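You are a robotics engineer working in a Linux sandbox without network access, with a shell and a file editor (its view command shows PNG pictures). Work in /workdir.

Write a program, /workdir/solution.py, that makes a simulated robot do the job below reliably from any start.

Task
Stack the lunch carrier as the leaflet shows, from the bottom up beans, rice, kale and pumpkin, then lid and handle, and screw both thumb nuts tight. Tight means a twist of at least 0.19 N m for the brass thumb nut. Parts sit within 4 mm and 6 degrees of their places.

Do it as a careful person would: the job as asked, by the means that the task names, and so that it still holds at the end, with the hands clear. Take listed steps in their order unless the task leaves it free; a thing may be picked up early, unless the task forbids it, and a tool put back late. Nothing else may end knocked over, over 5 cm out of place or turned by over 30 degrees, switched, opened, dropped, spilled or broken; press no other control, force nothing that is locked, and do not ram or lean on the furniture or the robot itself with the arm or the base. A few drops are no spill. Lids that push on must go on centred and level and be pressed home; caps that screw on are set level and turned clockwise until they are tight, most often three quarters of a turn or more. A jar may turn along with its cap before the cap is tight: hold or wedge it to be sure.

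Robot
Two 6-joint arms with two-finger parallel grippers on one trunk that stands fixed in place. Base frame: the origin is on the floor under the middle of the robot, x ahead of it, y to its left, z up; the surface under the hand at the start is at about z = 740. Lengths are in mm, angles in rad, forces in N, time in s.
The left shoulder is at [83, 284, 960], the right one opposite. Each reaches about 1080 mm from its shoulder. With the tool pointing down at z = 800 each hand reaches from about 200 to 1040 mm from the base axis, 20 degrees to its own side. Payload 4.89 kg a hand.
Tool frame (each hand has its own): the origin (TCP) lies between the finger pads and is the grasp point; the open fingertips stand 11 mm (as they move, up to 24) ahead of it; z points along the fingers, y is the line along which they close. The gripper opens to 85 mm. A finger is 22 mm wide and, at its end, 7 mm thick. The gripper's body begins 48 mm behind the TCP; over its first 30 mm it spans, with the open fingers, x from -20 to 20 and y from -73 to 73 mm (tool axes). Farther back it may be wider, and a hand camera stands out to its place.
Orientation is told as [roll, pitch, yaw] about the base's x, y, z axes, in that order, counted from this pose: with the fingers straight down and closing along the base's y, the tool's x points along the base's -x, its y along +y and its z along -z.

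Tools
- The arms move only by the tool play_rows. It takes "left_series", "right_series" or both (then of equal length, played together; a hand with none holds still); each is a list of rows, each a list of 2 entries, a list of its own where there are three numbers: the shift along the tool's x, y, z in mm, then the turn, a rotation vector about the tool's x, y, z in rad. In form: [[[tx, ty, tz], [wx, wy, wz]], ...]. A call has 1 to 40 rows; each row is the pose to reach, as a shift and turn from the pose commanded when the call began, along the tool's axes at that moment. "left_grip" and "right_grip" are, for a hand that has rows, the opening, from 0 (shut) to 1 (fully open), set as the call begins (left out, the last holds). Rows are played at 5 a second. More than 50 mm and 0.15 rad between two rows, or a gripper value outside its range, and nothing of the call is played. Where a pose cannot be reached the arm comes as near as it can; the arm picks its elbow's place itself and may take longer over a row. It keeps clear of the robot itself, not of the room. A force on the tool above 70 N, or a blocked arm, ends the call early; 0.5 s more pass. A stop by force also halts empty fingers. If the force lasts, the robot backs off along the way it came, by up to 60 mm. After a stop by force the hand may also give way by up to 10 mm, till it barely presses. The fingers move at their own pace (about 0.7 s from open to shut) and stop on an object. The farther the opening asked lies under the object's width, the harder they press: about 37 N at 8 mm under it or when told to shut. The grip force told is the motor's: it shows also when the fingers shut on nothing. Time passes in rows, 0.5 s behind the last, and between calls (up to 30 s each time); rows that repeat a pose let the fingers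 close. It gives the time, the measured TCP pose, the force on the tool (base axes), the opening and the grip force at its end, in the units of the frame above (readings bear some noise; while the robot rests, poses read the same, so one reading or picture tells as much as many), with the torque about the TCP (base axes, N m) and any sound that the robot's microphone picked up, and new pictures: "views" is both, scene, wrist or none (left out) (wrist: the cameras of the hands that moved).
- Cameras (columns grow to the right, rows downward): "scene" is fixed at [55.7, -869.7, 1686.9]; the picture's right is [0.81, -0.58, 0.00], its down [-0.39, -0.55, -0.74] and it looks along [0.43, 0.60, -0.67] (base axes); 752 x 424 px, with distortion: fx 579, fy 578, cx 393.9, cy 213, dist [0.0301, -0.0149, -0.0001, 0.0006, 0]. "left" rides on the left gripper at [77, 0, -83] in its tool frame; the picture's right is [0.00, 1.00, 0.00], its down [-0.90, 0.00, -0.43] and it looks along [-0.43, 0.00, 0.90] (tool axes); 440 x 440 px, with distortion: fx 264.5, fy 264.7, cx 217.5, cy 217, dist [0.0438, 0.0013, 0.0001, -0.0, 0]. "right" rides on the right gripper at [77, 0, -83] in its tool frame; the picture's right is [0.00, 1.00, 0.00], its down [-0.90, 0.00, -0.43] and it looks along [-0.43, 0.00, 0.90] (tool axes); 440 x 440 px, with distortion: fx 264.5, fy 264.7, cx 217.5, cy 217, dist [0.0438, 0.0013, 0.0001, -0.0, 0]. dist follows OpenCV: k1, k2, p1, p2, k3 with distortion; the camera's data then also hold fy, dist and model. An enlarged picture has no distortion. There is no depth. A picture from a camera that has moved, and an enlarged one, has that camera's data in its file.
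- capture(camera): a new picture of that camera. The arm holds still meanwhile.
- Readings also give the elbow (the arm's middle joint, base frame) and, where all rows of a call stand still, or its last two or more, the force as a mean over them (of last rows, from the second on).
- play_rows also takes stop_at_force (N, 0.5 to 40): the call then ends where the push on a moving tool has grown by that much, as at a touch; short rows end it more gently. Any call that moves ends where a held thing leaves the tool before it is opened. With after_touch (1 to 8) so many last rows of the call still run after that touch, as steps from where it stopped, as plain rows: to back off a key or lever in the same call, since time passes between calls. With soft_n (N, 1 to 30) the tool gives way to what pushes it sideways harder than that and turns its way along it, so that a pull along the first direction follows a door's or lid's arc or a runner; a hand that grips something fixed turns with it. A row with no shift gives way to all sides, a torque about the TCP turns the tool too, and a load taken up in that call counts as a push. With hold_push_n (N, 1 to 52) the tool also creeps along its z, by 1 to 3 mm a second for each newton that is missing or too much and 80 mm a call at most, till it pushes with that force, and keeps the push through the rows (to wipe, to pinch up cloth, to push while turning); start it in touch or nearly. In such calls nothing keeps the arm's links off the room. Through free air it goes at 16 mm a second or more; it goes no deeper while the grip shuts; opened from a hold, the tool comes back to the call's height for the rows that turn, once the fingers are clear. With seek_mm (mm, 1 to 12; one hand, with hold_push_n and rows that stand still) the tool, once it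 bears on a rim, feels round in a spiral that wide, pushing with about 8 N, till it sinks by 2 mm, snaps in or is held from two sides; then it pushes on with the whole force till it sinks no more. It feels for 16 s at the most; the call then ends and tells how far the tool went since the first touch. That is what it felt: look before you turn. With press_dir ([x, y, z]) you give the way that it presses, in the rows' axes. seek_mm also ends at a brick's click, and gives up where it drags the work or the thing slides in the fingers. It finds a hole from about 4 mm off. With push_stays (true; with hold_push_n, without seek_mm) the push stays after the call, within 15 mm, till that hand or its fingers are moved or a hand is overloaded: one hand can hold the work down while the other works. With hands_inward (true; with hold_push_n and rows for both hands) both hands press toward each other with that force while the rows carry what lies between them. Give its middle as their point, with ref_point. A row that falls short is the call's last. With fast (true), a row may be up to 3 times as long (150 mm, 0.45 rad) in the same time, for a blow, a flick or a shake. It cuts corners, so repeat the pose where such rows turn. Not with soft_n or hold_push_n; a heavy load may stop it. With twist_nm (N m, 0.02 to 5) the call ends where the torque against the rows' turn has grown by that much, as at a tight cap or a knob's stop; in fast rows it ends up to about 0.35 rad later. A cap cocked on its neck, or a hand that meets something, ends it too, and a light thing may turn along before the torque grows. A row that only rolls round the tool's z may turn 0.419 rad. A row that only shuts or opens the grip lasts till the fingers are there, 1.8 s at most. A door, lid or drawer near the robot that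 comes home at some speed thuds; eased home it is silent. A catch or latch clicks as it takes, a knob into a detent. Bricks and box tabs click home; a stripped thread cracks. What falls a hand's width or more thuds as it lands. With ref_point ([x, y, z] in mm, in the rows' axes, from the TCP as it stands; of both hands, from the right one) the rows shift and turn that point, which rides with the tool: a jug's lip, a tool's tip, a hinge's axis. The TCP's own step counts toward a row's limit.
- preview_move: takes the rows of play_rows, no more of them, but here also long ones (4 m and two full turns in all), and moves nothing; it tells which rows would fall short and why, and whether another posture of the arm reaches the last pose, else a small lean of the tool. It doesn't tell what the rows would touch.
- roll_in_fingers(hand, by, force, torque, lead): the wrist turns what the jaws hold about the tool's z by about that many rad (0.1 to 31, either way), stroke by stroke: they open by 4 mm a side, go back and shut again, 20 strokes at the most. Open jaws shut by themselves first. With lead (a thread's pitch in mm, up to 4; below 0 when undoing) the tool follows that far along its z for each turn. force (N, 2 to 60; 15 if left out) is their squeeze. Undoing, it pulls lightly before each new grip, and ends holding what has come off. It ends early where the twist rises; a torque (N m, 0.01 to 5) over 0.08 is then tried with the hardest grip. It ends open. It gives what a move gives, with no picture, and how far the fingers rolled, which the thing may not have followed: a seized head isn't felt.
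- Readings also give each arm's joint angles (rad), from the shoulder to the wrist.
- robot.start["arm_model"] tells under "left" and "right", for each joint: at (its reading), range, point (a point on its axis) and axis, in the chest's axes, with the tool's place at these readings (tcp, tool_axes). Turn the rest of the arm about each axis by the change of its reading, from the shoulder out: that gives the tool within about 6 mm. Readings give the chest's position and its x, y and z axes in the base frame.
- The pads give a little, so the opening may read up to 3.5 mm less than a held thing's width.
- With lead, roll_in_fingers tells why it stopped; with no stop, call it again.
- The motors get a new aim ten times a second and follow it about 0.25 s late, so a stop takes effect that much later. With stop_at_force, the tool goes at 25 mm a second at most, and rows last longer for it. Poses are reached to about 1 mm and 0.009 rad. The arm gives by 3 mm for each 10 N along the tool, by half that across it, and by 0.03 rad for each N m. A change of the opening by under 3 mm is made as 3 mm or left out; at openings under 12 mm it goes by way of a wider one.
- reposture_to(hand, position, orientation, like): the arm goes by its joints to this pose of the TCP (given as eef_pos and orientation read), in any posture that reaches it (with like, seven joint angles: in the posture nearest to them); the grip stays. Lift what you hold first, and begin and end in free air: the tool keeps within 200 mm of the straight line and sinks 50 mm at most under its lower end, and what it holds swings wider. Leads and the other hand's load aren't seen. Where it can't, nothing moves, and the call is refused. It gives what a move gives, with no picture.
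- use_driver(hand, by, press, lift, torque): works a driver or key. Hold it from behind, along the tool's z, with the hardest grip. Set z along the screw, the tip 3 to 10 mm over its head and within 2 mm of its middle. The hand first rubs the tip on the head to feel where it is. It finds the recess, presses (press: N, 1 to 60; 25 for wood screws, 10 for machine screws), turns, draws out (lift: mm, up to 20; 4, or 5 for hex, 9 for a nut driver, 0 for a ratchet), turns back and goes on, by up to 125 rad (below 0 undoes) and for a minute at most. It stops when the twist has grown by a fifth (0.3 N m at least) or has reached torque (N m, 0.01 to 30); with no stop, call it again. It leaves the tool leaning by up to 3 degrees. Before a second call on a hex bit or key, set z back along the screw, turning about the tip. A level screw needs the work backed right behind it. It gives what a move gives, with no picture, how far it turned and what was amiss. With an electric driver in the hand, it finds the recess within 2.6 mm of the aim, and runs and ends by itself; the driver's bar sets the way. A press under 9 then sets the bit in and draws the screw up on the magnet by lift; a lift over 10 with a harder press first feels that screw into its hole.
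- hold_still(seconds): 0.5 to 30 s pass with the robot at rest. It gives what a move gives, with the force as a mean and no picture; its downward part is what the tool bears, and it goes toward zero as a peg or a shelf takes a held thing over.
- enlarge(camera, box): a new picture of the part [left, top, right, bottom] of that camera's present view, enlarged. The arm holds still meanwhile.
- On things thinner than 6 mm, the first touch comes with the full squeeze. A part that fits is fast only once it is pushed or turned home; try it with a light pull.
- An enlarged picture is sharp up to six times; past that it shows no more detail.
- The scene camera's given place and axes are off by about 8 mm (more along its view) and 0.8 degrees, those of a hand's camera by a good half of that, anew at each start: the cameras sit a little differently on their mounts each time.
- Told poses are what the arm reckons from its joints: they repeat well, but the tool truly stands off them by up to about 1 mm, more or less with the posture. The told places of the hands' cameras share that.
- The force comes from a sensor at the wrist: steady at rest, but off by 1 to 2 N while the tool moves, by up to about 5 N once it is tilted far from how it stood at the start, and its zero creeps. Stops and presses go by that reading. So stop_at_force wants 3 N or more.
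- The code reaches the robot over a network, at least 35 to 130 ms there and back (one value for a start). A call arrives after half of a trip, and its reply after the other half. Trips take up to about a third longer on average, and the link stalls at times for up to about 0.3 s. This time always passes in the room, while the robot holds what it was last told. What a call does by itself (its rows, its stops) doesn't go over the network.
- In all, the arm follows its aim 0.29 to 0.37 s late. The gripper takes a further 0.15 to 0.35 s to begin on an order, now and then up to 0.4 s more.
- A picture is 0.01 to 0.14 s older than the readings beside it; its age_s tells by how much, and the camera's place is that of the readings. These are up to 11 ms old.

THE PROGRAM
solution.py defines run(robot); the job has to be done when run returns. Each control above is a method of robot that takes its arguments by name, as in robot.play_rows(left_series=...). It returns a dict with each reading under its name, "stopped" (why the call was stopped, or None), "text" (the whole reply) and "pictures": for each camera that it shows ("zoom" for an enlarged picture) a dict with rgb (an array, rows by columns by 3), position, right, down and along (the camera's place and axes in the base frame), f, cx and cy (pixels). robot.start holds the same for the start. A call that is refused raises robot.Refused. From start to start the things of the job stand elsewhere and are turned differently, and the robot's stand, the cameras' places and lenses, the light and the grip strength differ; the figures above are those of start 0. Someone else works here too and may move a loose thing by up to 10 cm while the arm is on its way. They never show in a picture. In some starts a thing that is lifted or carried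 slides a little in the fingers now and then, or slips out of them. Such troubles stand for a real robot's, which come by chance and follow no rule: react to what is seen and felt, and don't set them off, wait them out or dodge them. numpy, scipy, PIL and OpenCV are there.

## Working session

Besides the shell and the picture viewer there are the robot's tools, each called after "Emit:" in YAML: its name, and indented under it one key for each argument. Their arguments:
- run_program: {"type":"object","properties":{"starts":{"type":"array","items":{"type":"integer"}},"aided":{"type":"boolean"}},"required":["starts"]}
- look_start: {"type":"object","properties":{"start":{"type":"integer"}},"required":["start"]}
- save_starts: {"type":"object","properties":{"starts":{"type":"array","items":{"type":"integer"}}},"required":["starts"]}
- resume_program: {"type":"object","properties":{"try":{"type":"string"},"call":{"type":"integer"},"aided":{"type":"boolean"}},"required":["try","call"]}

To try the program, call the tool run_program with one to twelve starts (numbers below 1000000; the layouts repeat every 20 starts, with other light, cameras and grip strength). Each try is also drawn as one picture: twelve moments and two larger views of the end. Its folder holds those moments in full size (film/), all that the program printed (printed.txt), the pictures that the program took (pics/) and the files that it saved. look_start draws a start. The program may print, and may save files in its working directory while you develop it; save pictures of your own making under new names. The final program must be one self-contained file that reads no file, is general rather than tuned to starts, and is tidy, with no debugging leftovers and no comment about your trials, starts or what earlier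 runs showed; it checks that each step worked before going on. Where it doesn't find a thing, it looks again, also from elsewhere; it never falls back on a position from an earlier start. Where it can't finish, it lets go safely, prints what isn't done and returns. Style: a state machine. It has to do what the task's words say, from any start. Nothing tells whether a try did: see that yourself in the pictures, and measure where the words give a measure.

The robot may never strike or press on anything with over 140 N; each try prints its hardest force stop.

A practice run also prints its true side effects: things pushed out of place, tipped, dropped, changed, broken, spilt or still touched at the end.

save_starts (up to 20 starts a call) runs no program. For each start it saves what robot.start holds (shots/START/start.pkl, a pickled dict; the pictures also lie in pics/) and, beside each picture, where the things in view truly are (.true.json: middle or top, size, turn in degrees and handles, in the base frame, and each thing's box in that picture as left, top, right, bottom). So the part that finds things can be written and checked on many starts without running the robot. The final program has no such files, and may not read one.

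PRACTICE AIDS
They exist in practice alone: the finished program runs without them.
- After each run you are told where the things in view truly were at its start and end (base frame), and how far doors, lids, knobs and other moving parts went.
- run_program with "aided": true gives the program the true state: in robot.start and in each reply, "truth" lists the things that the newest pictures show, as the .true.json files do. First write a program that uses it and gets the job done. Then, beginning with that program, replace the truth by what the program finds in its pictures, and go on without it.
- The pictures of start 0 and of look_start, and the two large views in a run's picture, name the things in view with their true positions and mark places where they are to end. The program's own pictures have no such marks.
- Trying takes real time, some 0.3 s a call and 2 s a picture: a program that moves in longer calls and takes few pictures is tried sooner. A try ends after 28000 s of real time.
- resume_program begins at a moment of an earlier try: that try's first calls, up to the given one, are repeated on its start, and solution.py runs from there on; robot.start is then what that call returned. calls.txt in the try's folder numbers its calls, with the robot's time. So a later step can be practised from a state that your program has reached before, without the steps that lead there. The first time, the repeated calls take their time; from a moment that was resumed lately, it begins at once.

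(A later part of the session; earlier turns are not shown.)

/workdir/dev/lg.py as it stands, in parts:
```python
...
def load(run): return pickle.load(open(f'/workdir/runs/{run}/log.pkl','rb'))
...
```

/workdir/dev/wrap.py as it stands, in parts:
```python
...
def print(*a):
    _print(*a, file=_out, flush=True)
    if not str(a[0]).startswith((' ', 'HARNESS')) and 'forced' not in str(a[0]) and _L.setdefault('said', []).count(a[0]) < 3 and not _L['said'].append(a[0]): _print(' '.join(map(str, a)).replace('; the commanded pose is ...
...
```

View /workdir/runs/063_start567/film.png

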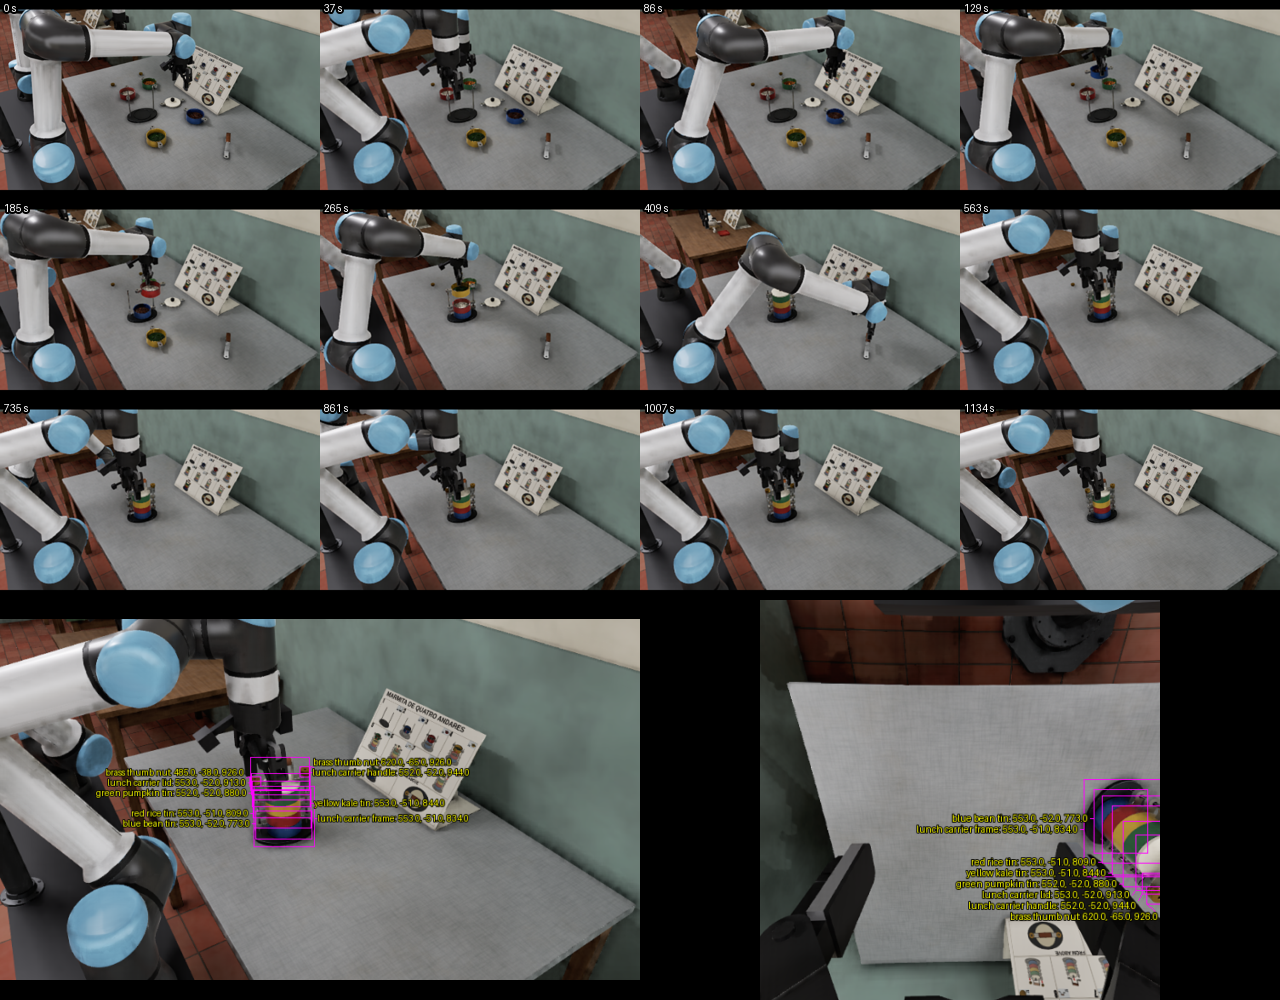

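View /workdir/runs/063_start579/film.png

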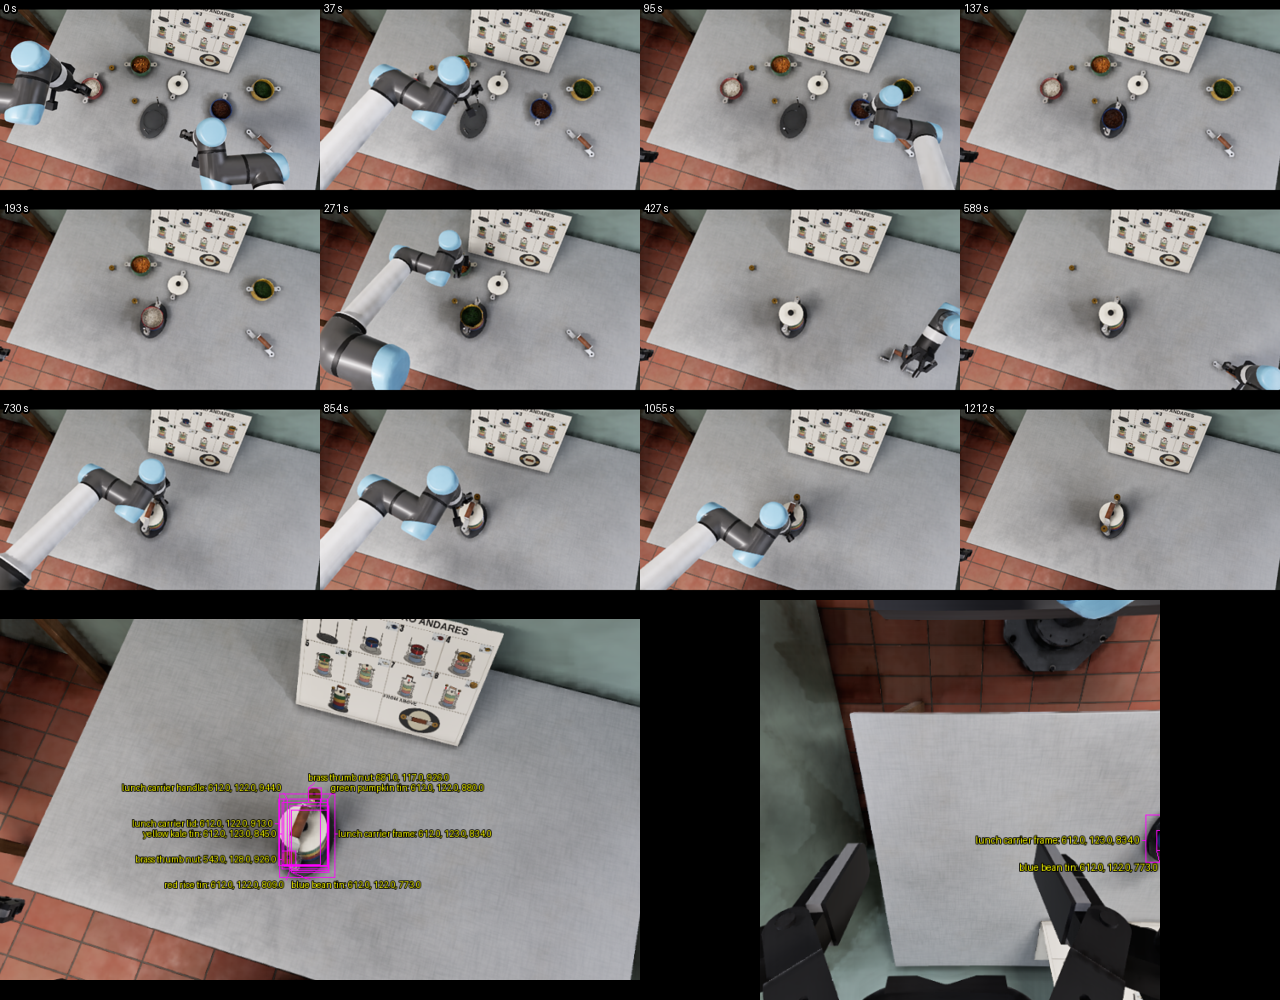

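```bash
cd /workdir && ls runs/063_start567 && for s in 560 561 564 566 567 569 571 574 576 579; do echo "== $s: left-the-tool $(grep -c 'left the tool' runs/063_start$s/printed.txt); thuds $(grep -ci 'thud' runs/063_start$s/calls.txt); cracks $(grep -ci 'crack' runs/063_start$s/calls.txt)"; done; tail -5 runs/063_start567/calls.txt | cut -c1-300
```

```text
calls.txt
film
film.png
pics
printed.txt
solution.py
== 560: left-the-tool 0; thuds 0; cracks 0
== 561: left-the-tool 0; thuds 0; cracks 0
== 564: left-the-tool 0; thuds 0; cracks 0
== 566: left-the-tool 3; thuds 0; cracks 0
== 567: left-the-tool 3; thuds 0; cracks 0
== 569: left-the-tool 1; thuds 0; cracks 0
== 571: left-the-tool 0; thuds 0; cracks 0
== 574: left-the-tool 0; thuds 0; cracks 0
== 576: left-the-tool 2; thuds 0; cracks 0
== 579: left-the-tool 3; thuds 0; cracks 0
647 1125.8 s play_rows
648 1126.8 s play_rows
649 1128.7 s play_rows
650 1130.4 s play_rows
651 1133.9 s play_rows
```

```bash
cd /workdir && cmp solution.py runs/063_start567/solution.py && echo "same file as run" && grep -nE "def (park|finish|done|stand_by|rest|home|run)|\.park\(|PARK|HOME" solution.py; tail -60 solution.py; ls runs/063_start567/pics | tail -4; ls runs/063_start567/film
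```

```text
same file as run
804:    def run(self):
827:    def park(self, hand):
834:            self.park(self.hand)
1071:            self.park(hand)
1302:    def run_down(self):
1368:    def finish(self):
1377:        self.park(self.hand)
1380:def run(robot):
            if twist >= SNUG:
                break
        twists = [twist]
        while not first_turn and len(twists) < 9 and max(twists) < AIM and sum(each >= TIGHT for each in twists) < 2:
            twists.append(self.stroke(steps=20))
        self.hand.set_jaws(ROUND_NUT)
        self.twists[self.part.name] = max(twists)
        self.turns.pop(0)
        self.steps = 0
        return self.tighten if self.turns else self.finish

    def put_down(self):
        """Set the part on the table, as nearly upright as can be, to take it afresh."""
        hand, goal = self.hand, self.free_place()
        hand.skim(goal, [HULL.moved(self.frame)])
        if distance(hand.pose, goal) > 20:
            hand.rise()
            hand.travel(hand.at_height(hand.with_tilt(goal), CARRY_HEIGHT))
        hand.set_down(goal, 75)
        self.lying[self.part.name] = self.last_seen = goal @ self.held
        self.let_go(self.part.kind.opening)
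        hand.rise()
        return self.approach

    def recover(self):
        """After a setback: go on with what is still in the fingers, or else get clear and look."""
        hand = self.hand
        if self.holding:
            hand.rise()
            return self.align if self.tries > 0 else self.put_down
        if self.held is not None:
            self.lying[self.part.name] = self.last_seen = hand.pose @ self.held
        at_carrier = self.frame is not None and distance(hand.pose, self.frame) < 200
        self.let_go(max(hand.gap, ROUND_NUT if self.part.kind is NUTS else self.part.kind.opening))
        hand.rise()
        if len(self.stacked) == len(PARTS):
            return self.tighten
        return self.search_stack if at_carrier else self.approach

    def give_up(self):
        """Leave nothing in the fingers."""
        if self.holding:
            self.put_down()
        self.let_go(max(self.hand.gap, ROUND_NUT))
        return self.finish

    def finish(self):
        """Tell what is left undone, if anything, and take the hands clear."""
        for part in PARTS:
            if part not in self.stacked:
                print(f'Not done: the {part.name} is not in its place.')
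            elif part.kind is NUTS and self.twists.get(part.name, 0.0) < TIGHT:
                print(f'Not done: the {part.name} is not known to be tight.')
            elif part.kind is NUTS:
                print(f'The {part.name} bears {self.twists[part.name]:.2f} N m.')
        self.park(self.hand)


def run(robot):
    Job(robot).run()
692_zoom.json
692_zoom.png
693_zoom.json
693_zoom.png
00_0s.png
01_37s.png
02_86s.png
03_129s.png
04_185s.png
05_265s.png
06_409s.png
07_563s.png
08_735s.png
09_861s.png
10_1007s.png
11_1134s.png
```

```bash
cd /workdir && sed -n 800,842p solution.py; ls runs/063_start567/pics | grep right.json | tail -3; python - <<'E'
import json,glob
for f in sorted(glob.glob('runs/063_start567/pics/*_right.json'))[-2:]:
    d=json.load(open(f)); print(f,d.get('position'))
E
```

```text
        self.strokes = 0            # given to the present nut
        self.turns = [PARTS[k] for k in (-1, -2, -1, -2, -1)]       # the nuts, as they are yet to be tightened
        self.twists = {}            # name: the twist that a nut has last borne

    def run(self):
        state = self.start
        while state:
            self.steps += 1
            try:
                state = state()
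            except (Setback, self.robot.Refused) as setback:
                print(f'{self.part.name}: {setback}')
                state = {self.finish: None, self.give_up: self.finish}.get(state, self.recover)
            if self.steps > MOST_STEPS and state not in (None, self.finish):
                state = self.give_up

    @property
    def part(self):
        """The part at hand: the next to be stacked, or else the next nut to be tightened."""
        return (PARTS[len(self.stacked):] + self.turns + PARTS[-1:])[0]

    @property
    def holding(self):
        return self.held is not None and abs(self.hand.gap - self.part.kind.width) < 3

    # ------------------------------------------------------------ helpers

    def park(self, hand):
        hand.rise()
        beside = 0 if self.frame is None else hand.outward * self.frame[1, 3] + 350
        hand.travel(pointing_down(340, hand.outward * max(430, beside), 1180))

    def work_with(self, hand):
        if self.hand not in (None, hand):
            self.park(self.hand)
        self.hand = hand
        return hand

    def let_go(self, opening):
        self.hand.set_jaws(opening)
        self.held, self.hand.load = None, []

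    def note_stacked(self):
000_right.json
runs/063_start567/pics/000_right.json [561.4, -289.4, 1136.2]
```

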